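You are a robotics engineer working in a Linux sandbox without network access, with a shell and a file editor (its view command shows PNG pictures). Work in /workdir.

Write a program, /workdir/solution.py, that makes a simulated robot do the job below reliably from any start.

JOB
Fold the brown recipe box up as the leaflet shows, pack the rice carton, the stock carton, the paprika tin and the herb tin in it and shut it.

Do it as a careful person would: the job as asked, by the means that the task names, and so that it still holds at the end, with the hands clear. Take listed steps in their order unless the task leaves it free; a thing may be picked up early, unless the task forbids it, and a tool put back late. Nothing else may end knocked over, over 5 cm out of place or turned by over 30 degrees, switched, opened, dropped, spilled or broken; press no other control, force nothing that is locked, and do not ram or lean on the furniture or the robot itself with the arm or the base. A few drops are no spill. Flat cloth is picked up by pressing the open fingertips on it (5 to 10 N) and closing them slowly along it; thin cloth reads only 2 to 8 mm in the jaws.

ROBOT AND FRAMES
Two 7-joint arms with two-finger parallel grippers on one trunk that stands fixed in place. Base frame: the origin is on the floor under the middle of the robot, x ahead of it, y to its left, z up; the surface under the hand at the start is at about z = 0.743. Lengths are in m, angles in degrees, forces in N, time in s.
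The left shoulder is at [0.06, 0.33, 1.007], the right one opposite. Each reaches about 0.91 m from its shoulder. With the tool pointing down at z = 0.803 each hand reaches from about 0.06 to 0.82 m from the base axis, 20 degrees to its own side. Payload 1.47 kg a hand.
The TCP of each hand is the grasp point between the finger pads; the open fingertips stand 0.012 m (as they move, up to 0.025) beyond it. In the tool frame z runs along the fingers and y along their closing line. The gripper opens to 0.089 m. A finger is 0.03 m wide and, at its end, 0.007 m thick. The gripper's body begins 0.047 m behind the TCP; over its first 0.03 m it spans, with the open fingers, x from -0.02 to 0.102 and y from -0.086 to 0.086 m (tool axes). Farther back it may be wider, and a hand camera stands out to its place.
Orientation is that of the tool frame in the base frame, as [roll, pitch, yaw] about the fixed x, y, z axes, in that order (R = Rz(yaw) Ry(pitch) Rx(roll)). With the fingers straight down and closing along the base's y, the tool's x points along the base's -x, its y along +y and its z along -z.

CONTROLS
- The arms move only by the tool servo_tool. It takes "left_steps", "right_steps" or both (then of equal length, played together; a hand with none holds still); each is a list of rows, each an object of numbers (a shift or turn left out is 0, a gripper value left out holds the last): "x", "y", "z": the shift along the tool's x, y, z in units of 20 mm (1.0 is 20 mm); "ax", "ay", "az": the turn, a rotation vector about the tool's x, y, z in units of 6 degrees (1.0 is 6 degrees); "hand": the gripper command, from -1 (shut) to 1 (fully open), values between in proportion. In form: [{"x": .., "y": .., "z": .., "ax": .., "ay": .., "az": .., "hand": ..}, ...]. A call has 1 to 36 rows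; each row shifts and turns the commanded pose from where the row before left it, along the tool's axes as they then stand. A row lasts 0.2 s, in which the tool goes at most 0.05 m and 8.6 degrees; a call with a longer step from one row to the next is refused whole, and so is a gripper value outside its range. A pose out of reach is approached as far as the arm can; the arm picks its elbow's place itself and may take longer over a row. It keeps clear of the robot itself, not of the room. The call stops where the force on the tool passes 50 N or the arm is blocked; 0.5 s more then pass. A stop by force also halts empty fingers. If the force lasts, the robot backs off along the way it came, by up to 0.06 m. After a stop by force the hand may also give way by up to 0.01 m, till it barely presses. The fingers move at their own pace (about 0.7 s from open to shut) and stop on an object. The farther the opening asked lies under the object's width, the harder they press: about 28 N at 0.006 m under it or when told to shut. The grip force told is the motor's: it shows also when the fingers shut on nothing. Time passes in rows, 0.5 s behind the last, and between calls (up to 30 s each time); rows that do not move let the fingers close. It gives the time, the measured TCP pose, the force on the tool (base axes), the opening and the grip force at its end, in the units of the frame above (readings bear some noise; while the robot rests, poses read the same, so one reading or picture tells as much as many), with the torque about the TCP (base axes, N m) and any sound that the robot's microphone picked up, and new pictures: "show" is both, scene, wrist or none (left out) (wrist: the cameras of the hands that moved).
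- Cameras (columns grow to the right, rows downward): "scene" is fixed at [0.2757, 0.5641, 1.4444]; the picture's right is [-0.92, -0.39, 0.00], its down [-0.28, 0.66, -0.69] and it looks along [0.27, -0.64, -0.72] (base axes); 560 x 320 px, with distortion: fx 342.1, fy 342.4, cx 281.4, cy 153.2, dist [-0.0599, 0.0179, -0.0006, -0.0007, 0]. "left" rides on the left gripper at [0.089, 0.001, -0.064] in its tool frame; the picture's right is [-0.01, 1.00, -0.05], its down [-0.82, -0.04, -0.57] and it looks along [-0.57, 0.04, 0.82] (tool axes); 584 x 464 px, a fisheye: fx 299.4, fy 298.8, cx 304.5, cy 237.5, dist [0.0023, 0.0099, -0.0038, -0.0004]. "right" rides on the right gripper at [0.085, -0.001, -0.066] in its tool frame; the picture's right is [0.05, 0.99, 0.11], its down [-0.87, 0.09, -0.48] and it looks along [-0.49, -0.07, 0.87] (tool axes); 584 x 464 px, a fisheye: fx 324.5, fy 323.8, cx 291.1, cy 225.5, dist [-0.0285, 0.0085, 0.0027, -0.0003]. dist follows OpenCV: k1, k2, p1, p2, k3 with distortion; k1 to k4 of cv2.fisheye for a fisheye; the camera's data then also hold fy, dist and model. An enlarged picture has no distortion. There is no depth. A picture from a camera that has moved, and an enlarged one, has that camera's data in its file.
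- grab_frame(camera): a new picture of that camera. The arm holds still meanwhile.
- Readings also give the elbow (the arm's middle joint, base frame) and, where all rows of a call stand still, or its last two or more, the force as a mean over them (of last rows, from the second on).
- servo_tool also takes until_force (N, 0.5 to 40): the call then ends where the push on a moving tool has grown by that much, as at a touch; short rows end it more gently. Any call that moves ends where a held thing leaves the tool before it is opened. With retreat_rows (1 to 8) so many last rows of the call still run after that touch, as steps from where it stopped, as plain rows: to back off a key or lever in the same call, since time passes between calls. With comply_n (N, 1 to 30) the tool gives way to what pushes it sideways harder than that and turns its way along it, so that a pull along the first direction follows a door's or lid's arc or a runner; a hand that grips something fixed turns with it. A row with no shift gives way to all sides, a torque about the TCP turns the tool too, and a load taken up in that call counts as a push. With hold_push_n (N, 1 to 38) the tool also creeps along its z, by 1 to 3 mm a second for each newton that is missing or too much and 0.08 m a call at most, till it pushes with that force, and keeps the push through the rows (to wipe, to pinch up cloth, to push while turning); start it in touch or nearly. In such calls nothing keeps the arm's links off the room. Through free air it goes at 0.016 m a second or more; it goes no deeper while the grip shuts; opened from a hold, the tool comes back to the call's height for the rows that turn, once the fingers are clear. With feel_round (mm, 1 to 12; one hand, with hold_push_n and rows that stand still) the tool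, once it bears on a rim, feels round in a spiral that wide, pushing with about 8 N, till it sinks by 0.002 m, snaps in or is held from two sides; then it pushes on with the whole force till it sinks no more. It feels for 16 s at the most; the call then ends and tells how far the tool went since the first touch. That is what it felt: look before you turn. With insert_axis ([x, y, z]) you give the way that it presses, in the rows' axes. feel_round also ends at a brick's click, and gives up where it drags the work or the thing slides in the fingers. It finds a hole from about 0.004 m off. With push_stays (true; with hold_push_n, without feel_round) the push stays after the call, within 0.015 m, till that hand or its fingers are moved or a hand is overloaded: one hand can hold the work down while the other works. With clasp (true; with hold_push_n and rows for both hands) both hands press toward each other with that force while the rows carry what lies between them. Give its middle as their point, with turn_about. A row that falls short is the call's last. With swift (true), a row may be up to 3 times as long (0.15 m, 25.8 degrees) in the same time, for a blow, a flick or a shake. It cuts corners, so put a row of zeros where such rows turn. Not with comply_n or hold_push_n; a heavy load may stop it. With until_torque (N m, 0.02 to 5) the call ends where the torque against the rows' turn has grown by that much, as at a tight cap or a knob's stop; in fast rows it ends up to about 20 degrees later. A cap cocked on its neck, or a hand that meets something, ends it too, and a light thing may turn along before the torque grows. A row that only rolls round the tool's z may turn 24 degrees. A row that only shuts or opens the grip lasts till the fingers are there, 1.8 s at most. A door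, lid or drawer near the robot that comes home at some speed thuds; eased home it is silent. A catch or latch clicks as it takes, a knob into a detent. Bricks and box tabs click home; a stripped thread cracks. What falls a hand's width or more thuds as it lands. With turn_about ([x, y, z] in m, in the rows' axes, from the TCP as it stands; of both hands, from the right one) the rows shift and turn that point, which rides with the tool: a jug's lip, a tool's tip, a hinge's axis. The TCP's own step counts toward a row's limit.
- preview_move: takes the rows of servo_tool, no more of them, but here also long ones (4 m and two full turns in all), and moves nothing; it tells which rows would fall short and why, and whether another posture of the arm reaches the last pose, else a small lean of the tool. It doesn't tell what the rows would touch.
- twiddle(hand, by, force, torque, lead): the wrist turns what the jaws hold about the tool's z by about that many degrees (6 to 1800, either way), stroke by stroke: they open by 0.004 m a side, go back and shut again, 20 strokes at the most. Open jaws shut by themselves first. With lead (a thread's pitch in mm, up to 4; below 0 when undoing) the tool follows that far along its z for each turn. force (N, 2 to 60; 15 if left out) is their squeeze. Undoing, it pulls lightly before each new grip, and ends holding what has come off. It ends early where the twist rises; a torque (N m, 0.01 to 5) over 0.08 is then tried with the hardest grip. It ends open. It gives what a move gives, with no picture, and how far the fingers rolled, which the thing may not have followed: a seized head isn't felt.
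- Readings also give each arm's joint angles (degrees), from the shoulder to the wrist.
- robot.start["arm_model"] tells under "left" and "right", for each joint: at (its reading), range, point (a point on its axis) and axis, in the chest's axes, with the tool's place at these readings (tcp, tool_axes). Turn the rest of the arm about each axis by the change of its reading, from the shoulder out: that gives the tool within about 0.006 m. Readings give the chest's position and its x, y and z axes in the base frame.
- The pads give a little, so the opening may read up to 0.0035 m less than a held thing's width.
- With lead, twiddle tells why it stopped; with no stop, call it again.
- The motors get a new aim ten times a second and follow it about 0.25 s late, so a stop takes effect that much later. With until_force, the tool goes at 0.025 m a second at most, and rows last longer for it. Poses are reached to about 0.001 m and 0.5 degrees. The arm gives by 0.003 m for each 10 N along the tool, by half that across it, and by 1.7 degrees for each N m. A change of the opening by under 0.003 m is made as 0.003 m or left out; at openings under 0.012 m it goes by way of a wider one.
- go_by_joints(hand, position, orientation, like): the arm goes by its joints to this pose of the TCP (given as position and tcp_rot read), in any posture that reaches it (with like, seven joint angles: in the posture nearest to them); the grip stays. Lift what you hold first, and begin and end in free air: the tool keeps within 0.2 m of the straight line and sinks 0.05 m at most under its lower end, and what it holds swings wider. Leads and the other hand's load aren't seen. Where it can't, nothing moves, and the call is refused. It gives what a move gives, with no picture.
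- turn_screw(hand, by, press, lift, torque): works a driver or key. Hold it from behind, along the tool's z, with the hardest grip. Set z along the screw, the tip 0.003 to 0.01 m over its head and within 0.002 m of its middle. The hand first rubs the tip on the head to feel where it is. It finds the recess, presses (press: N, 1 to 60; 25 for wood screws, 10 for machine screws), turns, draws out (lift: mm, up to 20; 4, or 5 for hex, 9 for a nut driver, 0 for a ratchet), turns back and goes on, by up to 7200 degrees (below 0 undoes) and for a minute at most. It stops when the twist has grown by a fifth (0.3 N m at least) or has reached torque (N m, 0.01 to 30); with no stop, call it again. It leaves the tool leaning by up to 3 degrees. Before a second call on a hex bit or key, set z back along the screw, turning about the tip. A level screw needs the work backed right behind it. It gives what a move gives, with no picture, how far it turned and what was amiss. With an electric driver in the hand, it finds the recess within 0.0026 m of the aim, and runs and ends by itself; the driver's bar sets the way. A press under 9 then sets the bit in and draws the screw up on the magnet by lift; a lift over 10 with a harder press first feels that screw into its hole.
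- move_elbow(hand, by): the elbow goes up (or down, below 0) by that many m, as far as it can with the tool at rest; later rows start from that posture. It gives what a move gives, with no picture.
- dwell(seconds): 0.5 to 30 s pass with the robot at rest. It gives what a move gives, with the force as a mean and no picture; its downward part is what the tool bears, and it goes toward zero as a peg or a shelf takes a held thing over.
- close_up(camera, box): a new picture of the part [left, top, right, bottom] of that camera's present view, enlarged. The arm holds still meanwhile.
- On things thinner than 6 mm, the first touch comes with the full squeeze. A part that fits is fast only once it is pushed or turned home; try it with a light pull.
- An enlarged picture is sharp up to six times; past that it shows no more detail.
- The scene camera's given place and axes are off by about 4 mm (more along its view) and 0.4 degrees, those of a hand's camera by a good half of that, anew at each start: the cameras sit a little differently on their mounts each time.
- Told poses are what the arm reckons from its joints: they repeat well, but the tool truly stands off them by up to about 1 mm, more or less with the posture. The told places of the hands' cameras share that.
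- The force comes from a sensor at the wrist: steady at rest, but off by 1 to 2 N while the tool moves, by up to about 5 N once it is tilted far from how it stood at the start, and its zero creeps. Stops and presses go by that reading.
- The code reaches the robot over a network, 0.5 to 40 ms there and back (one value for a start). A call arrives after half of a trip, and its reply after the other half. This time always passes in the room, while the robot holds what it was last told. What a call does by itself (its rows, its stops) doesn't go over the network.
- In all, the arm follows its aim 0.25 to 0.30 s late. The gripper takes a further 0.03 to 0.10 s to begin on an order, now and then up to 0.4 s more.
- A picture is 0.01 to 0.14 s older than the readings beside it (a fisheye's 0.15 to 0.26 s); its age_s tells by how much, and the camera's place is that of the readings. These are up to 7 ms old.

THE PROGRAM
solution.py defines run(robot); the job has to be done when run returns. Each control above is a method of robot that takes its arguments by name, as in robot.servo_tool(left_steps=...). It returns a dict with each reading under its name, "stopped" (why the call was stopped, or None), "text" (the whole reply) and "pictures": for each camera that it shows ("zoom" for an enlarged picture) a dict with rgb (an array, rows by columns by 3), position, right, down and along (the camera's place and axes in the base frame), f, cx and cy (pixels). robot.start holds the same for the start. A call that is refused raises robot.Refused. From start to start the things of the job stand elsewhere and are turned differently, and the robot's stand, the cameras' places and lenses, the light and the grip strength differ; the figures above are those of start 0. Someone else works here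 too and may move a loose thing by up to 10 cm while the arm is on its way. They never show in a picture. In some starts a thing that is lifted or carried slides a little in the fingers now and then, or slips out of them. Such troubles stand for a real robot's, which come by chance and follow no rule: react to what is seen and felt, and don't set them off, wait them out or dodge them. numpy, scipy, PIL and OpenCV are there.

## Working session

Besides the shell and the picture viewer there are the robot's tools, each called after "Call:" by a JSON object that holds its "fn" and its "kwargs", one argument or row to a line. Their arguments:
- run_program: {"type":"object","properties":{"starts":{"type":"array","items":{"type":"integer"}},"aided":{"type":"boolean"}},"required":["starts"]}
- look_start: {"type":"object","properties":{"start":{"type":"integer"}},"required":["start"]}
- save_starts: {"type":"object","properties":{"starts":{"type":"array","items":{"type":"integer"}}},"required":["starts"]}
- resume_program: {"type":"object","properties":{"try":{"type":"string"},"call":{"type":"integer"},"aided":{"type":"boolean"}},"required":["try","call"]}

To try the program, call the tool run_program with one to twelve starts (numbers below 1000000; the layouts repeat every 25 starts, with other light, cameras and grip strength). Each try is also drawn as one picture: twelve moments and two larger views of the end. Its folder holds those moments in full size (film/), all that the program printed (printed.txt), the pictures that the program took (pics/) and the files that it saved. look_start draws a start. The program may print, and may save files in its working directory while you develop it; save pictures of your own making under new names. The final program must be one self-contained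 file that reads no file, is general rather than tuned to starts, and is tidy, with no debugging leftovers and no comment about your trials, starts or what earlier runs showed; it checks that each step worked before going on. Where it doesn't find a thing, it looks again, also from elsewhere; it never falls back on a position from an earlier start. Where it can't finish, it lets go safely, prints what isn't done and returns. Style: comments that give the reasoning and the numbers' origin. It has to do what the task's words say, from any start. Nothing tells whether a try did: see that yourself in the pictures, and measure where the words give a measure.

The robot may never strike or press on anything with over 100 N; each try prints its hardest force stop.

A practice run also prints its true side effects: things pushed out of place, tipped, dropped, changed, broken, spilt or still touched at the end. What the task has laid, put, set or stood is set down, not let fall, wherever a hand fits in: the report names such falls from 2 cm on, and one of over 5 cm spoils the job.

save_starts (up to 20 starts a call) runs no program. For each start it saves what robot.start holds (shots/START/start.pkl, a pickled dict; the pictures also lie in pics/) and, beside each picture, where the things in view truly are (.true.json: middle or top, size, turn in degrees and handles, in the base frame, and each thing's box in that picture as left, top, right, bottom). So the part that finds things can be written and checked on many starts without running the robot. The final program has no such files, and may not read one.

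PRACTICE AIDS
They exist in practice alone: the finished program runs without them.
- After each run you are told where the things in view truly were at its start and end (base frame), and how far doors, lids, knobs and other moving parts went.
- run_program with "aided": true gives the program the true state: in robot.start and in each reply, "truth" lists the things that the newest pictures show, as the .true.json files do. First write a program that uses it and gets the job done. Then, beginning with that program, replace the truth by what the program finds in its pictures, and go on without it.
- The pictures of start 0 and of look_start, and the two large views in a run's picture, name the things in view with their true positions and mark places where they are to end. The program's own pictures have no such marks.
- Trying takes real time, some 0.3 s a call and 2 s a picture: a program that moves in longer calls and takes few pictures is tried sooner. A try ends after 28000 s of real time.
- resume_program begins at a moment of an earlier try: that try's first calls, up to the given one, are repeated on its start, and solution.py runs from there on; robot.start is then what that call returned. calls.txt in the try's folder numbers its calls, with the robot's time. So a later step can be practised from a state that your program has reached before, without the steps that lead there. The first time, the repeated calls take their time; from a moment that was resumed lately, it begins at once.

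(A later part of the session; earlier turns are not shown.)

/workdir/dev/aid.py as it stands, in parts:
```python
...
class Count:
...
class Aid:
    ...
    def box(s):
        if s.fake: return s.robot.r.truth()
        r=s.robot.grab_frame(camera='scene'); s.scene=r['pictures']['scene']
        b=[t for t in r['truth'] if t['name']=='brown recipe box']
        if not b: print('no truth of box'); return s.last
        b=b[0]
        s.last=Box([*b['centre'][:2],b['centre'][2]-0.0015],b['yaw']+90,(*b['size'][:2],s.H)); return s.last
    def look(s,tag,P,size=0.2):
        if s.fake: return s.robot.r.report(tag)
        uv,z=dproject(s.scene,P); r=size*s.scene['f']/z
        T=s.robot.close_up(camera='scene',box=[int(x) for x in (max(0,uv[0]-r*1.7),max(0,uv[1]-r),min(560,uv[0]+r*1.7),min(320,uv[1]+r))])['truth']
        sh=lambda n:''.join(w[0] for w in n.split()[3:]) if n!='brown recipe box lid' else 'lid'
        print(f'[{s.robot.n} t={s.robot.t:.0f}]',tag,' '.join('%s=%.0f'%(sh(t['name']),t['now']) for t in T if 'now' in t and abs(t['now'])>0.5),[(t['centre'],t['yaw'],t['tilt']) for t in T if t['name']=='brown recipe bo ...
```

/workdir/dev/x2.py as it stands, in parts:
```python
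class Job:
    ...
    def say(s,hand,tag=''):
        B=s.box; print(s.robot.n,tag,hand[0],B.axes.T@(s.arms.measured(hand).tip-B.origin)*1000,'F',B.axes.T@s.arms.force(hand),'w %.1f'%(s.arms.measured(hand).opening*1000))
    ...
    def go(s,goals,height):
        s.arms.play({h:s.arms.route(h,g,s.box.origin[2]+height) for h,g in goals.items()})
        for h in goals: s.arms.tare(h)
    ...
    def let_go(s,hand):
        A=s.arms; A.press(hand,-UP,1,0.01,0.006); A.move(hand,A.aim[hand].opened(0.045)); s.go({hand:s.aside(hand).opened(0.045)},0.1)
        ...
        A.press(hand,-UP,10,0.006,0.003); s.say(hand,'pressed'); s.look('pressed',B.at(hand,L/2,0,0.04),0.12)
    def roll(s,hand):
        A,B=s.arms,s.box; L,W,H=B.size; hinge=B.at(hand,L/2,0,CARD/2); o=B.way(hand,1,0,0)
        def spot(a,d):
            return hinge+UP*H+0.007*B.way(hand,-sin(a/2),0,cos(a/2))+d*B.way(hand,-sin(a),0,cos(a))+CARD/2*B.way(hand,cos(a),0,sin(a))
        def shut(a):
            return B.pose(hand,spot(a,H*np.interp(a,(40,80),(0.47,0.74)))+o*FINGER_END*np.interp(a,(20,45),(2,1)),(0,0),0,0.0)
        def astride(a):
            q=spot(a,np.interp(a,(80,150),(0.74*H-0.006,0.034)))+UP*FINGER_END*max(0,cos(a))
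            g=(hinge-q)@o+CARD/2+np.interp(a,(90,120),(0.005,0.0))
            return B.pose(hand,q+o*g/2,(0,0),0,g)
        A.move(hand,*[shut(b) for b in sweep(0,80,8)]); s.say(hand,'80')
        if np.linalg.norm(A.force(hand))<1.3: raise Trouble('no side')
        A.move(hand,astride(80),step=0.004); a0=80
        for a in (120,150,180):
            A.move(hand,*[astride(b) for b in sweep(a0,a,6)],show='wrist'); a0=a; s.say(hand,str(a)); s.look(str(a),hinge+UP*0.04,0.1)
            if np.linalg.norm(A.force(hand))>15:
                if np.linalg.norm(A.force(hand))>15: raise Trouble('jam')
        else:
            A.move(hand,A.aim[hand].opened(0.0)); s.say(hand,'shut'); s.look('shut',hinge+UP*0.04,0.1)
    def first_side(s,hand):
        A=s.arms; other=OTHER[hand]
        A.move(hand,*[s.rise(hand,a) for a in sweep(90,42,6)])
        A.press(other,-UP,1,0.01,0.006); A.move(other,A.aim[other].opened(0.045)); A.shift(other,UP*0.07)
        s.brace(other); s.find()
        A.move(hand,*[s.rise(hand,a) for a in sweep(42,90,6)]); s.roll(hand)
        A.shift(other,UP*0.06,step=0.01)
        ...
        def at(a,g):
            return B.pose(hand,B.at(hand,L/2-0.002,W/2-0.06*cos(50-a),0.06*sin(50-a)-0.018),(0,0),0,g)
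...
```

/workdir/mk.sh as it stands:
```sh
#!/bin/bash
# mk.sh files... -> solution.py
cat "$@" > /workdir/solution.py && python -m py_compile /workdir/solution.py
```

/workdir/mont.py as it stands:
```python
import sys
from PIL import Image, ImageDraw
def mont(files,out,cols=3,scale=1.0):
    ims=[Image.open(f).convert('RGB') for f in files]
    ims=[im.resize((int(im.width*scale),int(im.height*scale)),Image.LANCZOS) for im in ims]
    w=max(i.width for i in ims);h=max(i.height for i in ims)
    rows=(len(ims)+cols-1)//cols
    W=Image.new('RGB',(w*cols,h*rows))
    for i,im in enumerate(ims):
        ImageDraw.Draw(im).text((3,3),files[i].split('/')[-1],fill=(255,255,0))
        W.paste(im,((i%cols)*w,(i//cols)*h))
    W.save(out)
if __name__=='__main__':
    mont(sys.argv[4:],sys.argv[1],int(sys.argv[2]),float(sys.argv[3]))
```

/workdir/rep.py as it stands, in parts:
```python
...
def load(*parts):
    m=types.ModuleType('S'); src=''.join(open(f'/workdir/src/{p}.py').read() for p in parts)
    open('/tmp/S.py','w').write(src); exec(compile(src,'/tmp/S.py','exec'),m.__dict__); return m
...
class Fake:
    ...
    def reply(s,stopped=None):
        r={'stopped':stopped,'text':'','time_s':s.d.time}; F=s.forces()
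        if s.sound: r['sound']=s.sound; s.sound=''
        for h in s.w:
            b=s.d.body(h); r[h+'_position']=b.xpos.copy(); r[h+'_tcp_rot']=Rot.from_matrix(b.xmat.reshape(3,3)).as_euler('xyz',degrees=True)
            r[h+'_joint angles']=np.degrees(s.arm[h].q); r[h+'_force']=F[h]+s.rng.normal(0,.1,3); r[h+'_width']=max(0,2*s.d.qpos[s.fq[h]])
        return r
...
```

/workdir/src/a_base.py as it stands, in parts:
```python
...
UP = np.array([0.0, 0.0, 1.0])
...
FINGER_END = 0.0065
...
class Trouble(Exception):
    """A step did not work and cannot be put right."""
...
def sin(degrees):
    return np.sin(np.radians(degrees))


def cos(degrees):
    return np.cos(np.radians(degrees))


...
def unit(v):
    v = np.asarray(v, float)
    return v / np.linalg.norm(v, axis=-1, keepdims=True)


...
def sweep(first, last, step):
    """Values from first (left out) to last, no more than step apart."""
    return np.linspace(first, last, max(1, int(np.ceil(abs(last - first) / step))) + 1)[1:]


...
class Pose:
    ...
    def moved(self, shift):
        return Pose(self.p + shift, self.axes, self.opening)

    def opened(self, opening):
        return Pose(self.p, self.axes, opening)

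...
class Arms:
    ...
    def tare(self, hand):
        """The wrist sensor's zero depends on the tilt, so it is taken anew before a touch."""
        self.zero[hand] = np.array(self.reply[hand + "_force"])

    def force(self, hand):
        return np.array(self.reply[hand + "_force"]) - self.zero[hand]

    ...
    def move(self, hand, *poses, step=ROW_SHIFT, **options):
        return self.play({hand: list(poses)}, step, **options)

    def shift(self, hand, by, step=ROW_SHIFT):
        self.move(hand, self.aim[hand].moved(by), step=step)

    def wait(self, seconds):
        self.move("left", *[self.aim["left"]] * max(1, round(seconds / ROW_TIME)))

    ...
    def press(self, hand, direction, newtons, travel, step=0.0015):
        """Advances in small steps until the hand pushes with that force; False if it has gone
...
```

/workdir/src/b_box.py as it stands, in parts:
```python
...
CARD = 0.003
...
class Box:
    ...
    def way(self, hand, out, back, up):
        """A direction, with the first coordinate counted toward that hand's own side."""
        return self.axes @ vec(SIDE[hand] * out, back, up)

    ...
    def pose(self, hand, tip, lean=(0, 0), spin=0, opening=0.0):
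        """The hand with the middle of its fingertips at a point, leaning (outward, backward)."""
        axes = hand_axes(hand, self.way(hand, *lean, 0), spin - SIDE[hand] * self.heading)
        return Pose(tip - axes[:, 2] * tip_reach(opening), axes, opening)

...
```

Call:
{"fn": "resume_program", "kwargs": {
  "try": "036_start24",
  "call": 146,
  "aided": true
}}

```text
start 24: the program crashed; ended at 451 s after 52 calls; force stops 0; side effects: gift box right side is still touched; gift box right inner is still touched; gift box left side is still touched; gift box left inner is still touched; picture: runs/037_start24/film.png
truly, at the start (base frame, m): brown recipe box middle [0.54, -0.01, 0.74], turned -92.0 degrees; rice carton middle [0.478, 0.331, 0.754], turned -102.0 degrees; brown recipe box inside top [0.544, -0.01, 0.742], turned -92.0 degrees; stock carton middle [0.523, -0.268, 0.751], turned -84.0 degrees; paprika tin middle [0.677, 0.293, 0.753], turned -62.0 degrees; herb tin middle [0.773, -0.233, 0.753], turned -84.0 degrees; brown recipe box right front ear middle [0.437, -0.138, 0.74], turned to -0.0 degrees (shut 90.0, open 0.0); brown recipe box right outer wall middle [0.536, -0.146, 0.74], turned to 0.0 degrees (shut 90.0, open 0.0); brown recipe box right wall top middle [0.534, -0.181, 0.74], turned to 0.0 degrees (shut 90.0, open 0.0); brown recipe box front wall middle [0.44, -0.006, 0.74], turned to 0.0 degrees (shut 90.0, open 0.0); brown recipe box right inner wall middle [0.533, -0.215, 0.74], turned to 0.0 degrees (shut 90.0, open 0.0); brown recipe box right back ear middle [0.634, -0.144, 0.74], turned to 0.0 degrees (shut 90.0, open 0.0); brown recipe box left front ear middle [0.445, 0.125, 0.74], turned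 to -0.0 degrees (shut 90.0, open 0.0); brown recipe box back wall middle [0.64, -0.013, 0.74], turned to -0.0 degrees (shut 90.0, open 0.0); brown recipe box left inner wall middle [0.546, 0.196, 0.74], turned to 0.0 degrees (shut 90.0, open 0.0); brown recipe box left wall top middle [0.545, 0.161, 0.74], turned to 0.0 degrees (shut 90.0, open 0.0)
truly, at the end (base frame, m): brown recipe box middle [0.513, -0.006, 0.74], turned -85.0 degrees; rice carton middle [0.478, 0.331, 0.754], turned -102.0 degrees; brown recipe box inside top [0.517, -0.006, 0.742], turned -85.0 degrees; stock carton middle [0.641, -0.319, 0.751], turned -83.0 degrees; paprika tin middle [0.677, 0.293, 0.753], turned -62.0 degrees; herb tin middle [0.773, -0.233, 0.753], turned -84.0 degrees; brown recipe box right wall top middle [0.521, -0.106, 0.805], turned to 60.0 degrees (shut 90.0, open 0.0); brown recipe box right inner wall middle [0.521, -0.104, 0.776], turned to 119.6 degrees (shut 90.0, open 0.0); brown recipe box left wall top middle [0.504, 0.094, 0.803], turned to 92.1 degrees (shut 90.0, open 0.0); brown recipe box right outer wall middle [0.522, -0.11, 0.772], turned to 90.4 degrees (shut 90.0, open 0.0); brown recipe box left inner wall middle [0.507, 0.06, 0.797], turned to 8.3 degrees (shut 90.0, open 0.0); brown recipe box right back ear middle [0.559, -0.103, 0.77], turned to 90.0 degrees (shut 90.0, open 0.0); brown recipe box right front ear middle [0.484, -0.11, 0.77], turned to 90.0 degrees (shut 90.0, open 0.0); brown recipe box left outer wall middle [0.504, 0.097, 0.772], turned to 90.4 degrees (shut 90.0, open 0.0); brown recipe box left front ear middle [0.467, 0.091, 0.77], turned to 90.1 degrees (shut 90.0, open 0.0); brown recipe box left back ear middle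 [0.542, 0.097, 0.77], turned to 90.0 degrees (shut 90.0, open 0.0)
truly, parts that move: brown recipe box right front ear turns from 90 (shut) to 0 (open) degrees: -0 at the start, -0 to 90.2 on the way, 90 at the end; brown recipe box right outer wall turns from 90 (shut) to 0 (open) degrees: 0 at the start, 0 to 90.5 on the way, 90.4 at the end; brown recipe box right wall top turns from 90 (shut) to 0 (open) degrees: 0 at the start, 0 to 60 on the way, 60 at the end; brown recipe box front wall turns from 90 (shut) to 0 (open) degrees: 0 at the start, 0 to 90.6 on the way, 90.3 at the end; brown recipe box right inner wall turns from 90 (shut) to 0 (open) degrees: 0 at the start, 0 to 130.4 on the way, 119.6 at the end; brown recipe box right back ear turns from 90 (shut) to 0 (open) degrees: 0 at the start, 0 to 90.2 on the way, 90 at the end; brown recipe box left front ear turns from 90 (shut) to 0 (open) degrees: -0 at the start, -0 to 90.9 on the way, 90.1 at the end; brown recipe box back wall turns from 90 (shut) to 0 (open) degrees: -0 at the start, -0 to 92 on the way, 91.3 at the end
-0.7 -0.5  9.5] w 3.2
12 back l [-98.7   2.3   3.2] F [0.5 1.5 3.7] w 3.2
13 back l [-99.9  -0.4   3.3] F [ 0.2 -0.3  1.2] w 2.7
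14 back l [-100.2   -0.7    5.8] F [ 0.2  0.1 -0.1] w 2.7
[15 t=398] clamp lbe=90 lfe=90 bw=92 fw=90 llw=3 [([0.509, -0.005, 0.742], -85.0, 1)]
[19 t=402] lifted lbe=90 lfe=90 bw=92 fw=90 llw=3 [([0.509, -0.005, 0.769], -85.0, 3)]
23 set l [-99.4   1.    1.4] F [-1.2 -1.7  9.3] w 3.2
24 up r [118.5  -0.2  99.5] F [ 1.9 -1.   0.8] w 0.0
25 80 r [60.1 -0.6 79.7] F [1.9 0.4 2.7] w 0.0
   # 27 ['stopped in row 7 (right hand): the held thing left the tool; the commanded pose is now the measured one'] [] [31.3, 24.4, -3.3, 121.1, 2.2, 34.7, -148.5] [29.8, 20.3, -2.3, 116.9, 1.1, 42.9, -158.1]
28 120 r [86.2  0.6 52. ] F [ 0.5 -0.4  3. ] w 40.8
[29 t=420] 120 rwt=31 riw=86 lbe=90 lfe=90 low=1 row=90 rfe=90 rbe=90 rlw=-3 [([0.511, -0.006, 0.74], -85.0, 0)]
30 150 r [93.5  1.9 39.7] F [1.  1.  4.5] w 25.6
[31 t=422] 150 rwt=32 riw=114 row=90 lbe=91 lfe=91 low=1 rbe=90 rfe=90 rlw=-3 [([0.511, -0.006, 0.74], -85.0, 0)]
32 180 r [98.8  1.9 34.3] F [-2.   0.1  7.6] w 14.9
[33 t=424] 180 rwt=36 riw=130 row=90 lbe=91 lfe=91 low=1 rbe=90 rfe=90 rlw=-3 [([0.511, -0.006, 0.74], -85.0, 0)]
34 shut r [99.5  1.7 33.6] F [-1.9  1.2  4.8] w 13.2
[35 t=425] shut rwt=41 riw=129 row=90 lbe=91 lfe=91 low=1 rbe=90 rfe=90 rlw=-3 [([0.511, -0.006, 0.74], -85.0, 0)]
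[44 t=436] lifted rwt=59 riw=120 row=90 rbe=90 rfe=90 rlw=-2 bw=91 fw=90 [([0.51, -0.007, 0.766], -85.0, 4)]
47 set r [100.7   1.8  33.3] F [ 1.4 -1.9  8.5] w 9.2
48 up l [-118.3    0.7   98.8] F [-0.3 -0.4 -0.1] w 0.0
49 80 l [-59.8   0.3  78.8] F [-0.8  0.6  1.2] w 0.0
51 120 l [-87.3   1.1  61. ] F [-6.2 -8.  21. ] w 42.0
[52 t=451] 120 rwt=60 riw=120 lwt=92 row=90 liw=8 rbe=90 rfe=90 low=90 lfe=90 lbe=90 [([0.513, -0.006, 0.74], -85.0, 0)]
Traceback (most recent call last):
  File "solution.py", line 519, in run
    J.let_go('left'); J.under_side('left'); J.roll('left'); J.let_go('left'); J.let_go('right'); J.look('end',J.box.origin,0.15)
                                            ~~~~~~^^^^^^^^
  File "solution.py", line 479, in roll
    if np.linalg.norm(A.force(hand))>15: raise Trouble('jam')
                                         ^^^^^^^^^^^^^^^^^^^^
<run_path>.Trouble: jam
```

```bash
cd /workdir && head -12 runs/037_start24/printed.txt; ls runs/037_start24/pics | grep png | tr '\n' ' '; python - <<'E'
import pickle
f=open('/workdir/runs/037_start24/log.pkl','rb')
while True:
    try: n,k,kw,r=pickle.load(f)
    except EOFError: break
    if r.get('heard'): print(n,r['heard'])
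E
```

```text
[3 t=0] before lbe=84 lfe=90 llw=3 bw=74 fw=71 rfe=90 [([0.511, -0.004, 0.74], -85.0, 0)]
5 clamp l [-100.    -0.6   24.7] F [0.  0.  1.7] w 2.7
6 z l [-98.6   1.5  10.9] F [-0.6 -1.1  8. ] w 3.2
[7 t=393] clamp lbe=91 lfe=91 bw=86 fw=83 llw=3 [([0.511, -0.005, 0.74], -85.0, 0)]
8 z l [-98.4   2.8   3.6] F [-3.9 -5.7 20.8] w 3.2
[9 t=394] clamp lbe=90 lfe=91 bw=92 fw=90 llw=3 [([0.512, -0.005, 0.74], -85.0, 0)]
10 back l [-98.4   2.8   3.2] F [-2.5 -3.  15.6] w 3.2
11 back l [-98.4   2.8   3.2] F [-0.7 -0.5  9.5] w 3.2
12 back l [-98.7   2.3   3.2] F [0.5 1.5 3.7] w 3.2
13 back l [-99.9  -0.4   3.3] F [ 0.2 -0.3  1.2] w 2.7
14 back l [-100.2   -0.7    5.8] F [ 0.2  0.1 -0.1] w 2.7
[15 t=398] clamp lbe=90 lfe=90 bw=92 fw=90 llw=3 [([0.509, -0.005, 0.742], -85.0, 1)]
186_scene.png 187_scene.png 188_zoom.png 192_zoom.png 193_left.png 193_right.png 194_zoom.png 200_zoom.png 201_scene.png 204_zoom.png 212_left.png 212_right.png 213_left.png 213_right.png 215_zoom.png 216_left.png 216_right.png 217_zoom.png 218_left.png 218_right.png 219_zoom.png 221_zoom.png 227_scene.png 230_zoom.png 237_left.png 237_right.png 238_zoom.png 
```

```bash
cd /workdir && P=runs/037_start24/pics; python mont.py v/a.png 2 1.0 $P/237_left.png $P/237_right.png $P/218_right.png $P/218_left.png
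```

```text
(no output)
```

View /workdir/v/a.png

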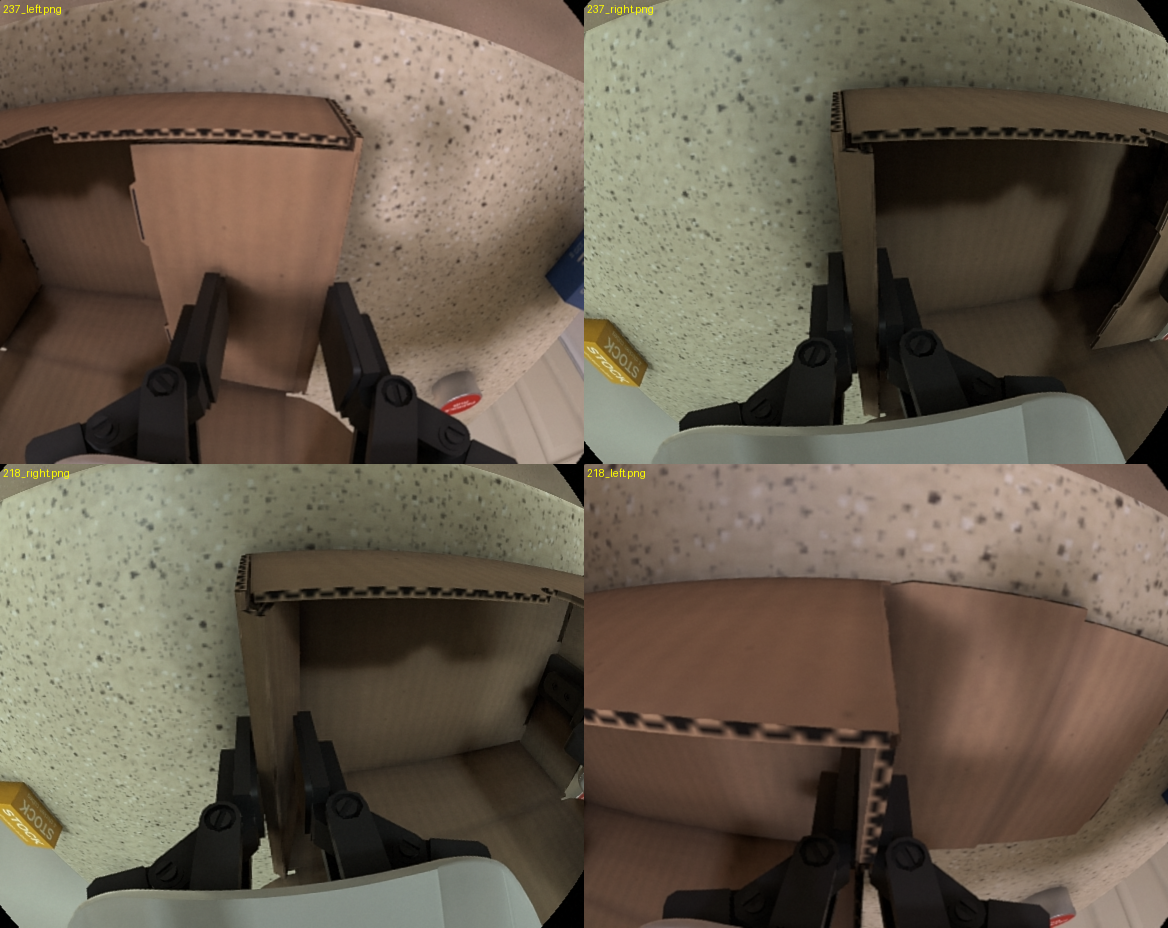

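```bash
cd /workdir && cat > tq.py <<'E'
import pickle,sys,numpy as np
np.set_printoptions(precision=3,suppress=True)
def load(run):
    f=open(f'/workdir/runs/{run}/log.pkl','rb'); o={}
    while True:
        try: n,k,kw,r=pickle.load(f)
        except EOFError: break
        o[n]=r
    return o
if __name__=='__main__':
    for run,h,a,b in (('037_start24','left',48,51),('037_start24','left',48,50),('037_start24','right',24,28),('036_start24','right',32,35)):
        o=load(run); F=np.array(o[b][h+'_force'])-o[a][h+'_force']; T=np.array(o[b][h+'_torque'])-o[a][h+'_torque']
        rz=-0.0237
        print(run,h,F,T,'contact x,y mm',1000*(rz*F[0]-T[1])/F[2],1000*(T[0]+rz*F[1])/F[2])
E
python tq.py
```

```text
037_start24 left [-8.1  5.2 21.1] [ 0.48  0.08 -0.08] contact x,y mm 5.306635071090046 16.908056872037918
037_start24 left [ 0.1 -1.5  1.5] [-0.04 -0.03  0.  ] contact x,y mm 18.419999999999998 -2.9666666666666637
037_start24 right [0.4 1.5 2.2] [0.03 0.07 0.  ] contact x,y mm -36.127272727272725 -2.522727272727272
036_start24 right [-6.9 -1.5 19.9] [-0.29  0.12 -0.19] contact x,y mm 2.187437185929648 -12.786432160804017
```

```bash
cd /workdir && for r in 026 027 028 029 030 031 032 033 034 035; do echo "== $r"; grep -E " (up|80|120|100|110) [lr] |\] (120|100|110) " runs/${r}_start24/printed.txt | cut -c1-170; done
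```

```text
== 026
5 80 l [-59.3   1.1  83.3] F [-4.9 -1.1  6.1] w 0.0
8 100 l [-78.7   0.7  71.7] F [ 2.4 -1.5 10.2] w 51.6
[9 t=351] 100 liw=83 lwt=6 fw=90 low=89 rfe=83 lfe=90 lbe=89 llw=3 bw=67 rbe=70 [([0.509, -0.004, 0.74], -86.0, 0)]
10 120 l [-79.9   0.5  70.2] F [ -5.6 -12.9  34.1] w 44.8
[11 t=353] 120 liw=87 lwt=5 fw=90 low=91 rfe=83 lfe=99 lbe=91 llw=3 bw=68 rbe=70 [([0.51, -0.004, 0.74], -87.0, 0)]
== 027
20 up l [-75.3   1.  104. ] F [ 0.4 -0.5 -0.7] w 0.0
24 80 l [-57.5   0.9  79.8] F [ 0.4 -0.4 -1.1] w 0.0
27 100 l [-84.3   1.8  62.9] F [ 0.3 -0.7 -1. ] w 50.8
[28 t=383] 100 rbe=70 rfe=84 liw=46 lbe=89 lfe=89 lwt=10 low=48 [([0.511, -0.004, 0.74], -86.0, 0)]
29 120 l [-85.8   1.3  49.9] F [ 0.3 -0.4 -0.9] w 40.8
[30 t=385] 120 rbe=70 lbe=89 rfe=84 lfe=89 liw=45 low=44 lwt=10 [([0.511, -0.004, 0.74], -86.0, 0)]
== 028
18 up l [-119.4    0.5  111.1] F [-0.9 -0.4  0.1] w 0.0
22 80 l [-60.5   0.4  80.6] F [-1.6 -0.9  1.7] w 0.0
25 100 l [-84.3   0.6  66.1] F [1.6 0.2 3.4] w 48.8
[26 t=371] 100 lwt=72 liw=22 rbe=69 rfe=82 low=90 lbe=90 lfe=90 llw=2 [([0.51, -0.003, 0.74], -86.0, 0)]
27 120 l [-86.6   1.3  53.4] F [-0.7 -1.2  4.2] w 40.4
[28 t=373] 120 lwt=74 liw=41 low=89 rbe=69 rfe=82 lbe=90 lfe=90 llw=2 [([0.51, -0.003, 0.74], -86.0, 0)]
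== 029
18 up l [-119.2    0.8  111.8] F [-0.9 -0.7  0.1] w 0.0
22 80 l [-61.6   1.2  81.6] F [-2.9 -0.6  3.1] w 0.0
25 100 l [-82.5   0.9  68.2] F [ 0.9 -1.9  6.8] w 48.8
[26 t=371] 100 liw=81 lwt=16 rbe=67 rfe=83 low=89 lbe=89 lfe=90 [([0.507, -0.004, 0.74], -86.0, 0)]
27 120 l [-83.4   1.8  64.3] F [-3.  -7.4 23.1] w 42.3
[28 t=373] 120 liw=91 lwt=9 rbe=67 rfe=83 low=90 lbe=91 lfe=90 [([0.507, -0.004, 0.74], -86.0, 0)]
== 030
14 up l [-117.9   -0.1   99.4] F [-0.5 -0.6  0.1] w 0.0
30 80 l [-59.7   0.2  78.3] F [-0.  -0.5 -0.1] w 0.0
32 100 l [-84.5   0.2  62.8] F [ 0.3 -0.4  0.1] w 47.6
[33 t=369] 100 liw=1 lfe=83 lbe=70 bw=74 lwt=1 low=42 fw=71 lid=-1 llw=3 rfe=83 [([0.522, -0.158, 0.74], -84.0, 0)]
34 120 l [-84.5   0.6  49.9] F [ 0.3 -0.3 -0.1] w 39.6
[35 t=370] 120 liw=1 lfe=83 lbe=70 lwt=1 bw=74 low=42 fw=71 lid=-1 llw=3 rfe=83 [([0.522, -0.158, 0.74], -84.0, 0)]
== 031
25 up r [120.1  -0.3  99.3] F [1.  0.5 0.3] w 0.0
27 80 r [61.8 -0.7 80.4] F [1.8 0.7 2.2] w 0.0
29 100 r [84.3 -0.7 66.7] F [-0.9 -1.4  6.2] w 48.4
[30 t=366] 100 riw=21 rwt=75 lbe=90 lfe=90 low=1 row=87 rfe=90 rbe=89 [([0.51, -0.007, 0.74], -87.0, 0)]
31 120 r [89.7  2.1 62.5] F [ 7.3 -5.5 22.7] w 43.2
[32 t=367] 120 rwt=75 riw=26 lbe=90 lfe=90 low=1 row=90 rfe=92 rbe=96 [([0.511, -0.005, 0.74], -86.0, 0)]
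== 032
23 up r [119.8  -0.8 100. ] F [-0.3 -0.3  0.4] w 0.0
25 80 r [61.7 -0.5 79.3] F [-0.5 -0.3  0.7] w 0.0
27 100 r [85.2 -1.  63.7] F [-0.4 -0.4  0.5] w 47.6
[28 t=366] 100 lbe=90 lfe=90 low=1 rfe=83 rbe=70 bw=90 [([0.511, -0.003, 0.74], -86.0, 0)]
29 120 r [86.6 -0.2 51.2] F [0.6 0.3 1.9] w 39.6
[30 t=368] 120 lbe=90 lfe=90 low=1 rfe=85 rbe=70 rwt=34 [([0.511, -0.003, 0.74], -86.0, 0)]
56 up l [-119.1    0.4   98.3] F [-0.9 -0.9 -0.3] w 0.0
58 80 l [-60.5   1.1  79.4] F [-2.5 -0.9  3.1] w 0.0
60 100 l [-81.5   0.2  68. ] F [ 2.1 -3.6  8.5] w 49.2
[61 t=403] 100 liw=84 lwt=13 rfe=91 rbe=70 low=89 row=1 lfe=90 lbe=89 rwt=34 [([0.512, -0.006, 0.74], -87.0, 0)]
62 120 l [-80.1   0.9  64. ] F [-2.  -9.7 25.3] w 42.8
[63 t=405] 120 liw=93 lwt=8 rfe=91 rbe=70 low=90 row=1 lfe=90 lbe=91 rwt=34 [([0.512, -0.006, 0.74], -87.0, 0)]
== 033
14 up r [118.4  -0.1  99.5] F [ 0.1 -0.2  0. ] w 0.0
16 80 r [60.1 -1.  78.8] F [ 0.4 -0.   0.3] w 0.0
18 100 r [84.  -0.2 63.2] F [0.  0.2 0.3] w 47.6
[19 t=372] 100 lbe=91 lfe=91 low=1 rfe=83 rbe=70 [([0.51, -0.004, 0.74], -86.0, 0)]
20 120 r [85.  -0.1 51.4] F [ 0.5 -0.   0.7] w 39.6
[21 t=374] 120 lbe=91 lfe=91 low=1 rfe=83 rbe=70 rwt=35 [([0.51, -0.004, 0.74], -86.0, 0)]
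42 up l [-118.1    0.7   98.5] F [ 0.4 -0.3  0. ] w 0.0
44 80 l [-59.8   0.2  78. ] F [ 0.1 -0.  -0.2] w 0.0
46 100 l [-83.9   0.7  63.2] F [ 0.2 -0.1 -0.1] w 47.6
[47 t=405] 100 rbe=70 rfe=76 lfe=83 lbe=70 rwt=35 llw=3 [([0.508, -0.004, 0.74], -87.0, 0)]
48 120 l [-84.9   0.3  49.7] F [ 0.3 -0.2 -0.2] w 39.2
[49 t=407] 120 rbe=70 rfe=76 lbe=70 lfe=83 rwt=35 llw=3 [([0.508, -0.004, 0.74], -87.0, 0)]
== 034
73 up r [118.5  -0.7 100. ] F [ 0.9 -0.3  0.4] w 0.0
74 80 r [59.8 -0.2 80.8] F [ 0.8 -0.4  1.9] w 0.0
76 120 r [83.   0.7 65.6] F [  1.9 -10.7  26. ] w 42.0
[77 t=413] 120 riw=17 rwt=78 lbe=91 lfe=91 low=1 row=86 rbe=89 rfe=90 [([0.508, -0.004, 0.74], -86.0, 0)]
== 035
22 up r [118.5  -1.8  99.9] F [ 1.1 -0.4  0.1] w 0.0
23 80 r [60.4 -2.2 79.8] F [ 1.5 -0.   1.5] w 0.0
25 120 r [87.8 -0.4 62.2] F [ 6.8 -7.5 21.1] w 43.6
[26 t=414] 120 rwt=86 lbe=91 riw=13 lfe=91 low=1 row=91 rfe=98 rbe=96 [([0.506, -0.004, 0.74], -86.0, 0)]
```

```bash
cd /workdir && python - <<'E'
from tq import *
for run,h,a,b in (('031','right',25,31),('034','right',73,76),('035','right',22,25),('036','right',32,35),('029','left',18,27),('032','left',56,62),('028','left',18,27),('037','left',48,51)):
    o=load(run+'_start24'); F=np.array(o[b][h+'_force'])-o[a][h+'_force']; T=np.array(o[b][h+'_torque'])-o[a][h+'_torque']
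    rz=-0.0237; s=1 if h=='left' else -1
    print(run,h,F,T,'contact x %.0f outward %.0f'%(1000*(rz*F[0]-T[1])/F[2],s*1000*(T[0]+rz*F[1])/F[2]))
E
```

```text
031 right [-5.7 -6.6 22.4] [-0.31  0.22  0.07] contact x -4 outward 7
034 right [-10.3  -1.7  25.6] [-0.16  0.29 -0.04] contact x -2 outward 5
035 right [-6.7 -6.2 21. ] [-0.36  0.15 -0.07] contact x 0 outward 10
036 right [-6.9 -1.5 19.9] [-0.29  0.12 -0.19] contact x 2 outward 13
029 left [-6.8  1.6 23. ] [-0.26  0.27 -0.17] contact x -5 outward -13
032 left [-8.8  0.5 25.6] [-0.32  0.39 -0.21] contact x -7 outward -13
028 left [-0.8 -0.3  4.1] [-0.08 -0.03 -0.03] contact x 12 outward -18
037 left [-8.1  5.2 21.1] [ 0.48  0.08 -0.08] contact x 5 outward 17
```

```bash
cd /workdir
python - <<'E'
s=open('dev/x2.py').read()
a=s.index("    def roll("); b=s.index("    def first_side(")
s=s[:a]+'''    def roll(s,hand):
        A,B=s.arms,s.box; L,W,H=B.size; hinge=B.at(hand,L/2,0,CARD/2); o=B.way(hand,1,0,0)
        def spot(a,d):
            top=min(0.85*a,90)
            return hinge+UP*H+0.007*B.way(hand,-sin(top),0,cos(top))+d*B.way(hand,-sin(a),0,cos(a))+CARD/2*B.way(hand,cos(a),0,sin(a))
        def shut(a):
            return B.pose(hand,spot(a,np.interp(a,(40,80),(0.47*H,0.042)))+o*FINGER_END*np.interp(a,(20,45),(2,1)),(0,0),0,0.0)
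        def astride(a):
            q=spot(a,np.interp(a,(80,115,150),(0.036,0.039,0.034)))+UP*FINGER_END*max(0,cos(a))
            g=(hinge-q)@o+CARD/2+np.interp(a,(105,125),(0.013,0.0))
            return B.pose(hand,q+o*g/2,(0,0),0,g)
        A.move(hand,*[shut(b) for b in sweep(0,80,8)]); s.say(hand,'80')
        if np.linalg.norm(A.force(hand))<1.0: raise Trouble('no side')
        A.move(hand,astride(80),step=0.004); a0=80
        for a in (105,150,180):
            A.move(hand,*[astride(b) for b in sweep(a0,a,6)]); a0=a; s.say(hand,str(a)); s.look(str(a),hinge+UP*0.04,0.1)
            if np.linalg.norm(A.force(hand))>15: raise Trouble('jam')
        A.move(hand,A.aim[hand].opened(0.0)); A.wait(1); s.say(hand,'shut'); s.look('shut',hinge+UP*0.04,0.1)
        A.shift(hand,-UP*0.015,step=0.003); s.say(hand,'down'); s.look('down',hinge+UP*0.04,0.1); print(A.heard)
        A.press(hand,-UP,8,0.02,0.006)
'''+s[b:]
open('dev/x2.py','w').write(s)
E
cat > dev/r4.py <<'E'
def run(robot):
    robot=Count(robot); J=Job(robot); A=J.arms; B=J.box; L,W,H=B.size
    A.aim['right']=A.aim['right'].opened(0.0).moved(-UP*0.003); A.zero['right']=np.array(A.reply['right_force'])-UP*8; A.tare('left')
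    J.roll('left')
    h='right'; P=B.at(h,L/2,0,0.04)
    A.shift(h,-UP*0.012,step=0.003); J.say(h,'down'); J.look('down',P,0.1)
    A.press(h,-UP,1,0.02,0.006); A.move(h,A.aim[h].opened(0.014)); J.say(h,'eased'); J.look('eased',P,0.1)
    A.shift(h,UP*0.012); A.move(h,A.aim[h].opened(0.0)); A.wait(1); J.say(h,'again'); J.look('again',P,0.1)
    A.shift(h,-UP*0.02,step=0.003); J.say(h,'down'); J.look('down',P,0.1); print(A.heard)
    J.let_go('left'); J.let_go('right'); J.look('end',J.box.origin,0.12)
E
./mk.sh src/a_base.py src/b_box.py dev/aid.py dev/x2.py dev/r4.py
```

```text
(no output)
```

Call:
{"fn": "resume_program", "kwargs": {
  "try": "037_start24",
  "call": 194,
  "aided": true
}}

```text
start 24: the program ran to its end; ended at 493 s after 48 calls; force stops 0; side effects: none; picture: runs/038_start24/film.png
truly, at the start (base frame, m): brown recipe box middle [0.54, -0.01, 0.74], turned -92.0 degrees; rice carton middle [0.478, 0.331, 0.754], turned -102.0 degrees; brown recipe box inside top [0.544, -0.01, 0.742], turned -92.0 degrees; stock carton middle [0.523, -0.268, 0.751], turned -84.0 degrees; paprika tin middle [0.677, 0.293, 0.753], turned -62.0 degrees; herb tin middle [0.773, -0.233, 0.753], turned -84.0 degrees; brown recipe box right front ear middle [0.437, -0.138, 0.74], turned to -0.0 degrees (shut 90.0, open 0.0); brown recipe box right outer wall middle [0.536, -0.146, 0.74], turned to 0.0 degrees (shut 90.0, open 0.0); brown recipe box right wall top middle [0.534, -0.181, 0.74], turned to 0.0 degrees (shut 90.0, open 0.0); brown recipe box front wall middle [0.44, -0.006, 0.74], turned to 0.0 degrees (shut 90.0, open 0.0); brown recipe box right inner wall middle [0.533, -0.215, 0.74], turned to 0.0 degrees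 (shut 90.0, open 0.0); brown recipe box right back ear middle [0.634, -0.144, 0.74], turned to 0.0 degrees (shut 90.0, open 0.0); brown recipe box left front ear middle [0.445, 0.125, 0.74], turned to -0.0 degrees (shut 90.0, open 0.0); brown recipe box back wall middle [0.64, -0.013, 0.74], turned to -0.0 degrees (shut 90.0, open 0.0); brown recipe box left inner wall middle [0.546, 0.196, 0.74], turned to 0.0 degrees (shut 90.0, open 0.0); brown recipe box left wall top middle [0.545, 0.161, 0.74], turned to 0.0 degrees (shut 90.0, open 0.0)
truly, at the end (base frame, m): brown recipe box middle [0.512, -0.007, 0.74], turned -85.0 degrees; rice carton middle [0.478, 0.331, 0.754], turned -102.0 degrees; brown recipe box inside top [0.517, -0.006, 0.742], turned -85.0 degrees; stock carton middle [0.641, -0.319, 0.751], turned -83.0 degrees; paprika tin middle [0.677, 0.293, 0.753], turned -62.0 degrees; herb tin middle [0.773, -0.233, 0.753], turned -84.0 degrees; brown recipe box right wall top middle [0.526, -0.149, 0.794], turned to 33.7 degrees (shut 90.0, open 0.0); brown recipe box left wall top middle [0.499, 0.137, 0.792], turned to 56.4 degrees (shut 90.0, open 0.0); brown recipe box left inner wall middle [0.501, 0.11, 0.812], turned to 40.3 degrees (shut 90.0, open 0.0); brown recipe box right inner wall middle [0.523, -0.121, 0.808], turned to 73.2 degrees (shut 90.0, open 0.0); brown recipe box right front ear middle [0.473, -0.114, 0.779], turned to 85.9 degrees (shut 90.0, open 0.0); brown recipe box left outer wall middle [0.501, 0.118, 0.765], turned to 50.0 degrees (shut 90.0, open 0.0); brown recipe box right outer wall middle [0.524, -0.13, 0.765], turned to 51.9 degrees (shut 90.0, open 0.0); brown recipe box left front ear middle [0.454, 0.09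, 0.779], turned to 89.2 degrees (shut 90.0, open 0.0); brown recipe box left lid wing middle [0.6, 0.119, 0.869], turned to 3.3 degrees (shut 90.0, open 0.0); brown recipe box right lid wing middle [0.624, -0.113, 0.868], turned to -1.5 degrees (shut 90.0, open 0.0)
truly, parts that move: brown recipe box right front ear turns from 90 (shut) to 0 (open) degrees: -0 at the start, -0 to 90.2 on the way, 85.9 at the end; brown recipe box right outer wall turns from 90 (shut) to 0 (open) degrees: 0 at the start, 0 to 90.5 on the way, 51.9 at the end; brown recipe box right wall top turns from 90 (shut) to 0 (open) degrees: 0 at the start, 0 to 60.9 on the way, 33.7 at the end; brown recipe box front wall turns from 90 (shut) to 0 (open) degrees: 0 at the start, 0 to 90.6 on the way, 83.1 at the end; brown recipe box right inner wall turns from 90 (shut) to 0 (open) degrees: 0 at the start, 0 to 130.4 on the way, 73.2 at the end; brown recipe box right back ear turns from 90 (shut) to 0 (open) degrees: 0 at the start, 0 to 90.2 on the way, 89 at the end; brown recipe box left front ear turns from 90 (shut) to 0 (open) degrees: -0 at the start, -0 to 90.9 on the way, 89.2 at the end; brown recipe box back wall turns from 90 (shut) to 0 (open) degrees: -0 at the start, -0 to 92 on the way, 83.1 at the end
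2 80 l [-62.7  -0.3  76.1] F [-0.2 -0.3  1.6] w 0.0
4 105 l [-88.4  -0.3  56.5] F [0.8 0.5 1.6] w 59.6
[5 t=450] 105 rwt=60 lwt=93 riw=120 row=90 liw=10 rbe=90 rfe=90 low=90 lfe=90 lbe=90 llw=3 [([0.513, -0.006, 0.74], -85.0, 0)]
6 150 l [-92.1   0.7  36.8] F [0.1 0.9 2.6] w 26.0
[7 t=453] 150 lwt=98 rwt=60 riw=120 row=90 liw=50 low=90 rbe=90 rfe=90 lbe=90 lfe=90 llw=3 [([0.513, -0.007, 0.74], -85.0, 0)]
8 180 l [-96.    0.6  35.2] F [3.8 0.3 8.2] w 19.2
[9 t=455] 180 lwt=98 rwt=60 riw=120 row=90 liw=64 low=89 rbe=90 rfe=90 lbe=90 lfe=90 llw=3 [([0.513, -0.007, 0.74], -85.0, 0)]
11 shut l [-96.6   0.3  35.1] F [2.6 0.1 9.2] w 18.8
[12 t=457] shut lwt=97 rwt=60 riw=120 row=90 liw=64 low=89 rbe=90 rfe=90 lbe=90 lfe=90 llw=3 [([0.513, -0.006, 0.74], -85.0, 0)]
13 down l [-96.7   0.4  35. ] F [ -5.7 -14.5  38.8] w 18.8
[14 t=459] down lwt=97 rwt=60 riw=120 row=90 liw=65 low=89 rbe=90 rfe=90 lbe=90 lfe=90 llw=3 [([0.513, -0.006, 0.74], -85.0, 0)]

19 down r [100.4   0.1  31.9] F [ 3.4 -6.9 28.9] w 9.2
[20 t=464] down lwt=96 rwt=60 riw=119 row=90 liw=66 low=89 rbe=90 rfe=90 lbe=90 lfe=90 llw=3 [([0.513, -0.006, 0.74], -85.0, 0)]
25 eased r [100.5  -1.4  31.7] F [-3.   2.1  1.3] w 14.4
[26 t=468] eased lwt=95 rwt=54 riw=121 row=90 liw=67 low=89 rfe=90 rbe=90 lbe=90 lfe=90 llw=3 [([0.512, -0.006, 0.74], -85.0, 0)]
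29 again r [100.3  -1.4  43.8] F [-2.9  2.6  0.4] w 9.2
[30 t=471] again rwt=55 lwt=94 liw=69 low=89 riw=123 row=90 lbe=90 lfe=90 rfe=90 rbe=90 rlw=-2 [([0.513, -0.006, 0.74], -85.0, 0)]
31 down r [99.6  1.3 41.9] F [  2.5 -10.6  32.6] w 9.2
[32 t=473] down rwt=60 lwt=93 liw=69 low=89 riw=120 row=90 lbe=90 lfe=90 rfe=90 rbe=90 rlw=-2 [([0.515, -0.005, 0.74], -85.0, 0)]

[48 t=493] end rwt=34 lwt=56 liw=40 riw=73 rfe=86 low=50 row=52 lfe=89 llw=3 rlw=-2 lbe=84 [([0.512, -0.007, 0.74], -85.0, 0)]
```

```bash
cd /workdir && python - <<'E'
s=open('dev/x2.py').read()
s=s.replace("(0.036,0.039,0.034)","(0.036,0.039,H-0.008)")
s=s.replace("""        A.shift(hand,-UP*0.015,step=0.003); s.say(hand,'down'); s.look('down',hinge+UP*0.04,0.1); print(A.heard)
""","""        print(A.heard)
""")
s=s.replace("for a in (105,150,180):","for a in (105,150,165,180):")
open('dev/x2.py','w').write(s)
E
cat > dev/r4.py <<'E'
def run(robot):
    robot=Count(robot); J=Job(robot); A=J.arms; B=J.box; L,W,H=B.size
    A.aim['right']=A.aim['right'].opened(0.0).moved(-UP*0.003); A.zero['right']=np.array(A.reply['right_force'])-UP*8; A.tare('left')
    J.roll('left')
    J.let_go('right')
    J.go({'right':B.pose('right',B.at('right',0.02,-0.01,0.09),(0,0),270)},0.13)
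    p=robot.grab_frame(camera='right')['pictures']['right']
    for P in (B.at('left',L/2-0.007,-0.036,0.003),B.at('left',L/2-0.007,0.036,0.003)):
        d=unit(P-p['position']); x,y,z=d@p['right'],d@p['down'],d@p['along']; th=np.arccos(z); r=np.hypot(x,y)
        u,v=p['cx']+p['f']*th*x/r,p['cy']+p['f']*th*y/r
        robot.close_up(camera='right',box=[int(u-50),int(v-40),int(u+50),int(v+40)])
    J.let_go('left'); J.look('end',J.box.origin,0.12)
E
./mk.sh src/a_base.py src/b_box.py dev/aid.py dev/x2.py dev/r4.py
```

```text
(no output)
```

Call:
{"fn": "resume_program", "kwargs": {
  "try": "037_start24",
  "call": 194,
  "aided": true
}}

```text
start 24: the program ran to its end; ended at 487 s after 36 calls; force stops 0; side effects: none; picture: runs/039_start24/film.png
truly, at the start (base frame, m): brown recipe box middle [0.54, -0.01, 0.74], turned -92.0 degrees; rice carton middle [0.478, 0.331, 0.754], turned -102.0 degrees; brown recipe box inside top [0.544, -0.01, 0.742], turned -92.0 degrees; stock carton middle [0.523, -0.268, 0.751], turned -84.0 degrees; paprika tin middle [0.677, 0.293, 0.753], turned -62.0 degrees; herb tin middle [0.773, -0.233, 0.753], turned -84.0 degrees; brown recipe box right front ear middle [0.437, -0.138, 0.74], turned to -0.0 degrees (shut 90.0, open 0.0); brown recipe box right outer wall middle [0.536, -0.146, 0.74], turned to 0.0 degrees (shut 90.0, open 0.0); brown recipe box right wall top middle [0.534, -0.181, 0.74], turned to 0.0 degrees (shut 90.0, open 0.0); brown recipe box front wall middle [0.44, -0.006, 0.74], turned to 0.0 degrees (shut 90.0, open 0.0); brown recipe box right inner wall middle [0.533, -0.215, 0.74], turned to 0.0 degrees (shut 90.0, open 0.0); brown recipe box right back ear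 middle [0.634, -0.144, 0.74], turned to 0.0 degrees (shut 90.0, open 0.0); brown recipe box left front ear middle [0.445, 0.125, 0.74], turned to -0.0 degrees (shut 90.0, open 0.0); brown recipe box back wall middle [0.64, -0.013, 0.74], turned to -0.0 degrees (shut 90.0, open 0.0); brown recipe box left inner wall middle [0.546, 0.196, 0.74], turned to 0.0 degrees (shut 90.0, open 0.0); brown recipe box left wall top middle [0.545, 0.161, 0.74], turned to 0.0 degrees (shut 90.0, open 0.0)
truly, at the end (base frame, m): brown recipe box middle [0.512, -0.006, 0.74], turned -85.0 degrees; rice carton middle [0.478, 0.331, 0.754], turned -102.0 degrees; brown recipe box inside top [0.516, -0.005, 0.742], turned -85.0 degrees; paprika tin middle [0.677, 0.293, 0.753], turned -62.0 degrees; herb tin middle [0.773, -0.233, 0.753], turned -84.0 degrees; brown recipe box lid middle [0.584, 0.001, 0.87], turned to -0.8 degrees (shut 90.0, open 0.0); brown recipe box right inner wall middle [0.522, -0.12, 0.808], turned to 73.2 degrees (shut 90.0, open 0.0); brown recipe box front wall middle [0.44, -0.012, 0.771], turned to 83.9 degrees (shut 90.0, open 0.0); brown recipe box back wall middle [0.581, 0.001, 0.772], turned to 88.7 degrees (shut 90.0, open 0.0); brown recipe box right front ear middle [0.48, -0.11, 0.774], turned to 89.1 degrees (shut 90.0, open 0.0); brown recipe box right back ear middle [0.559, -0.105, 0.771], turned to 86.3 degrees (shut 90.0, open 0.0); brown recipe box right lid wing middle [0.595, -0.115, 0.872], turned to -1.5 degrees (shut 90.0, open 0.0); brown recipe box left wall top middle [0.503, 0.095, 0.804], turned to 75.3 degrees (shut 90.0, open 0.0); brown recipe box left lid wing middle [0.572, 0.117, 0.872], turned to 3.3 degrees (shut 90.0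, open 0.0); brown recipe box right outer wall middle [0.523, -0.129, 0.765], turned to 51.6 degrees (shut 90.0, open 0.0); brown recipe box right wall top middle [0.525, -0.149, 0.793], turned to 34.1 degrees (shut 90.0, open 0.0)
truly, parts that move: brown recipe box right front ear turns from 90 (shut) to 0 (open) degrees: -0 at the start, -0 to 90 on the way, 89.1 at the end; brown recipe box right outer wall turns from 90 (shut) to 0 (open) degrees: 0 at the start, 0 to 90.4 on the way, 51.6 at the end; brown recipe box right wall top turns from 90 (shut) to 0 (open) degrees: 0 at the start, 0 to 60 on the way, 34.1 at the end; brown recipe box front wall turns from 90 (shut) to 0 (open) degrees: 0 at the start, 0 to 89.2 on the way, 83.9 at the end; brown recipe box right inner wall turns from 90 (shut) to 0 (open) degrees: 0 at the start, 0 to 119.8 on the way, 73.2 at the end; brown recipe box right back ear turns from 90 (shut) to 0 (open) degrees: 0 at the start, 0 to 90 on the way, 86.3 at the end; brown recipe box left front ear turns from 90 (shut) to 0 (open) degrees: -0 at the start, -0 to 90 on the way, 89.9 at the end; brown recipe box back wall turns from 90 (shut) to 0 (open) degrees: -0 at the start, -0 to 90 on the way, 88.7 at the end
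2 80 l [-62.5  -0.3  76.3] F [-0.   1.   1.7] w 0.0
4 105 l [-88.5  -0.4  56.5] F [1.3 0.7 1.5] w 59.6
[5 t=450] 105 rwt=60 lwt=95 riw=120 row=90 liw=10 rbe=90 rfe=90 low=88 lbe=90 lfe=90 [([0.513, -0.006, 0.74], -85.0, 0)]
   # 6 ['stopped in row 8 (left hand): the held thing left the tool; the commanded pose is now the measured one'] [] [43.6, 24.4, -14.8, 119.1, 10.3, 37.5, -152.8] [27.6, 22.0, -1.8, 118.9, 0.4, 38.6, -159.4]
7 150 l [-86.8   1.3  19.3] F [-0.1 -0.1  3.2] w 37.2
[8 t=454] 150 liw=49 rwt=60 low=90 riw=120 row=90 lwt=98 lbe=90 lfe=90 rbe=90 rfe=90 [([0.513, -0.006, 0.74], -85.0, 0)]
9 165 l [-92.2   1.6  16.4] F [-0.2 -0.9  8.4] w 26.0
[10 t=456] 165 liw=63 rwt=60 low=89 riw=120 row=90 lwt=98 lbe=90 lfe=90 rbe=90 rfe=90 [([0.514, -0.007, 0.74], -85.0, 0)]
11 180 l [-94.9   2.2  16.4] F [ 5.  -0.  10.4] w 22.4
[12 t=457] 180 liw=77 rwt=60 low=89 riw=120 row=90 lwt=88 lbe=90 lfe=90 rbe=90 rfe=90 [([0.514, -0.006, 0.74], -85.0, 0)]
14 shut l [-95.3   2.3  16.5] F [ 3.8 -1.7 10.9] w 21.6
[15 t=460] shut liw=80 rwt=60 low=89 riw=120 row=90 lwt=86 lbe=90 lfe=90 rbe=90 rfe=90 [([0.514, -0.006, 0.74], -85.0, 0)]

[36 t=487] end lid=-1 riw=73 fw=84 bw=89 rfe=89 rbe=86 rlw=-2 lwt=75 llw=3 row=52 rwt=34 [([0.512, -0.006, 0.74], -85.0, 0)]
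```

```bash
cd /workdir && P=runs/039_start24/pics; ls $P | grep png | tr '\n' ' '; F=$(ls $P/*zoom.png | tail -3); python mont.py v/a.png 2 1.0 $(ls $P/*right.png | tail -1) $F
```

```text
238_scene.png 242_zoom.png 245_zoom.png 247_zoom.png 249_zoom.png 252_zoom.png 265_right.png 266_zoom.png 267_zoom.png 274_zoom.png 
```

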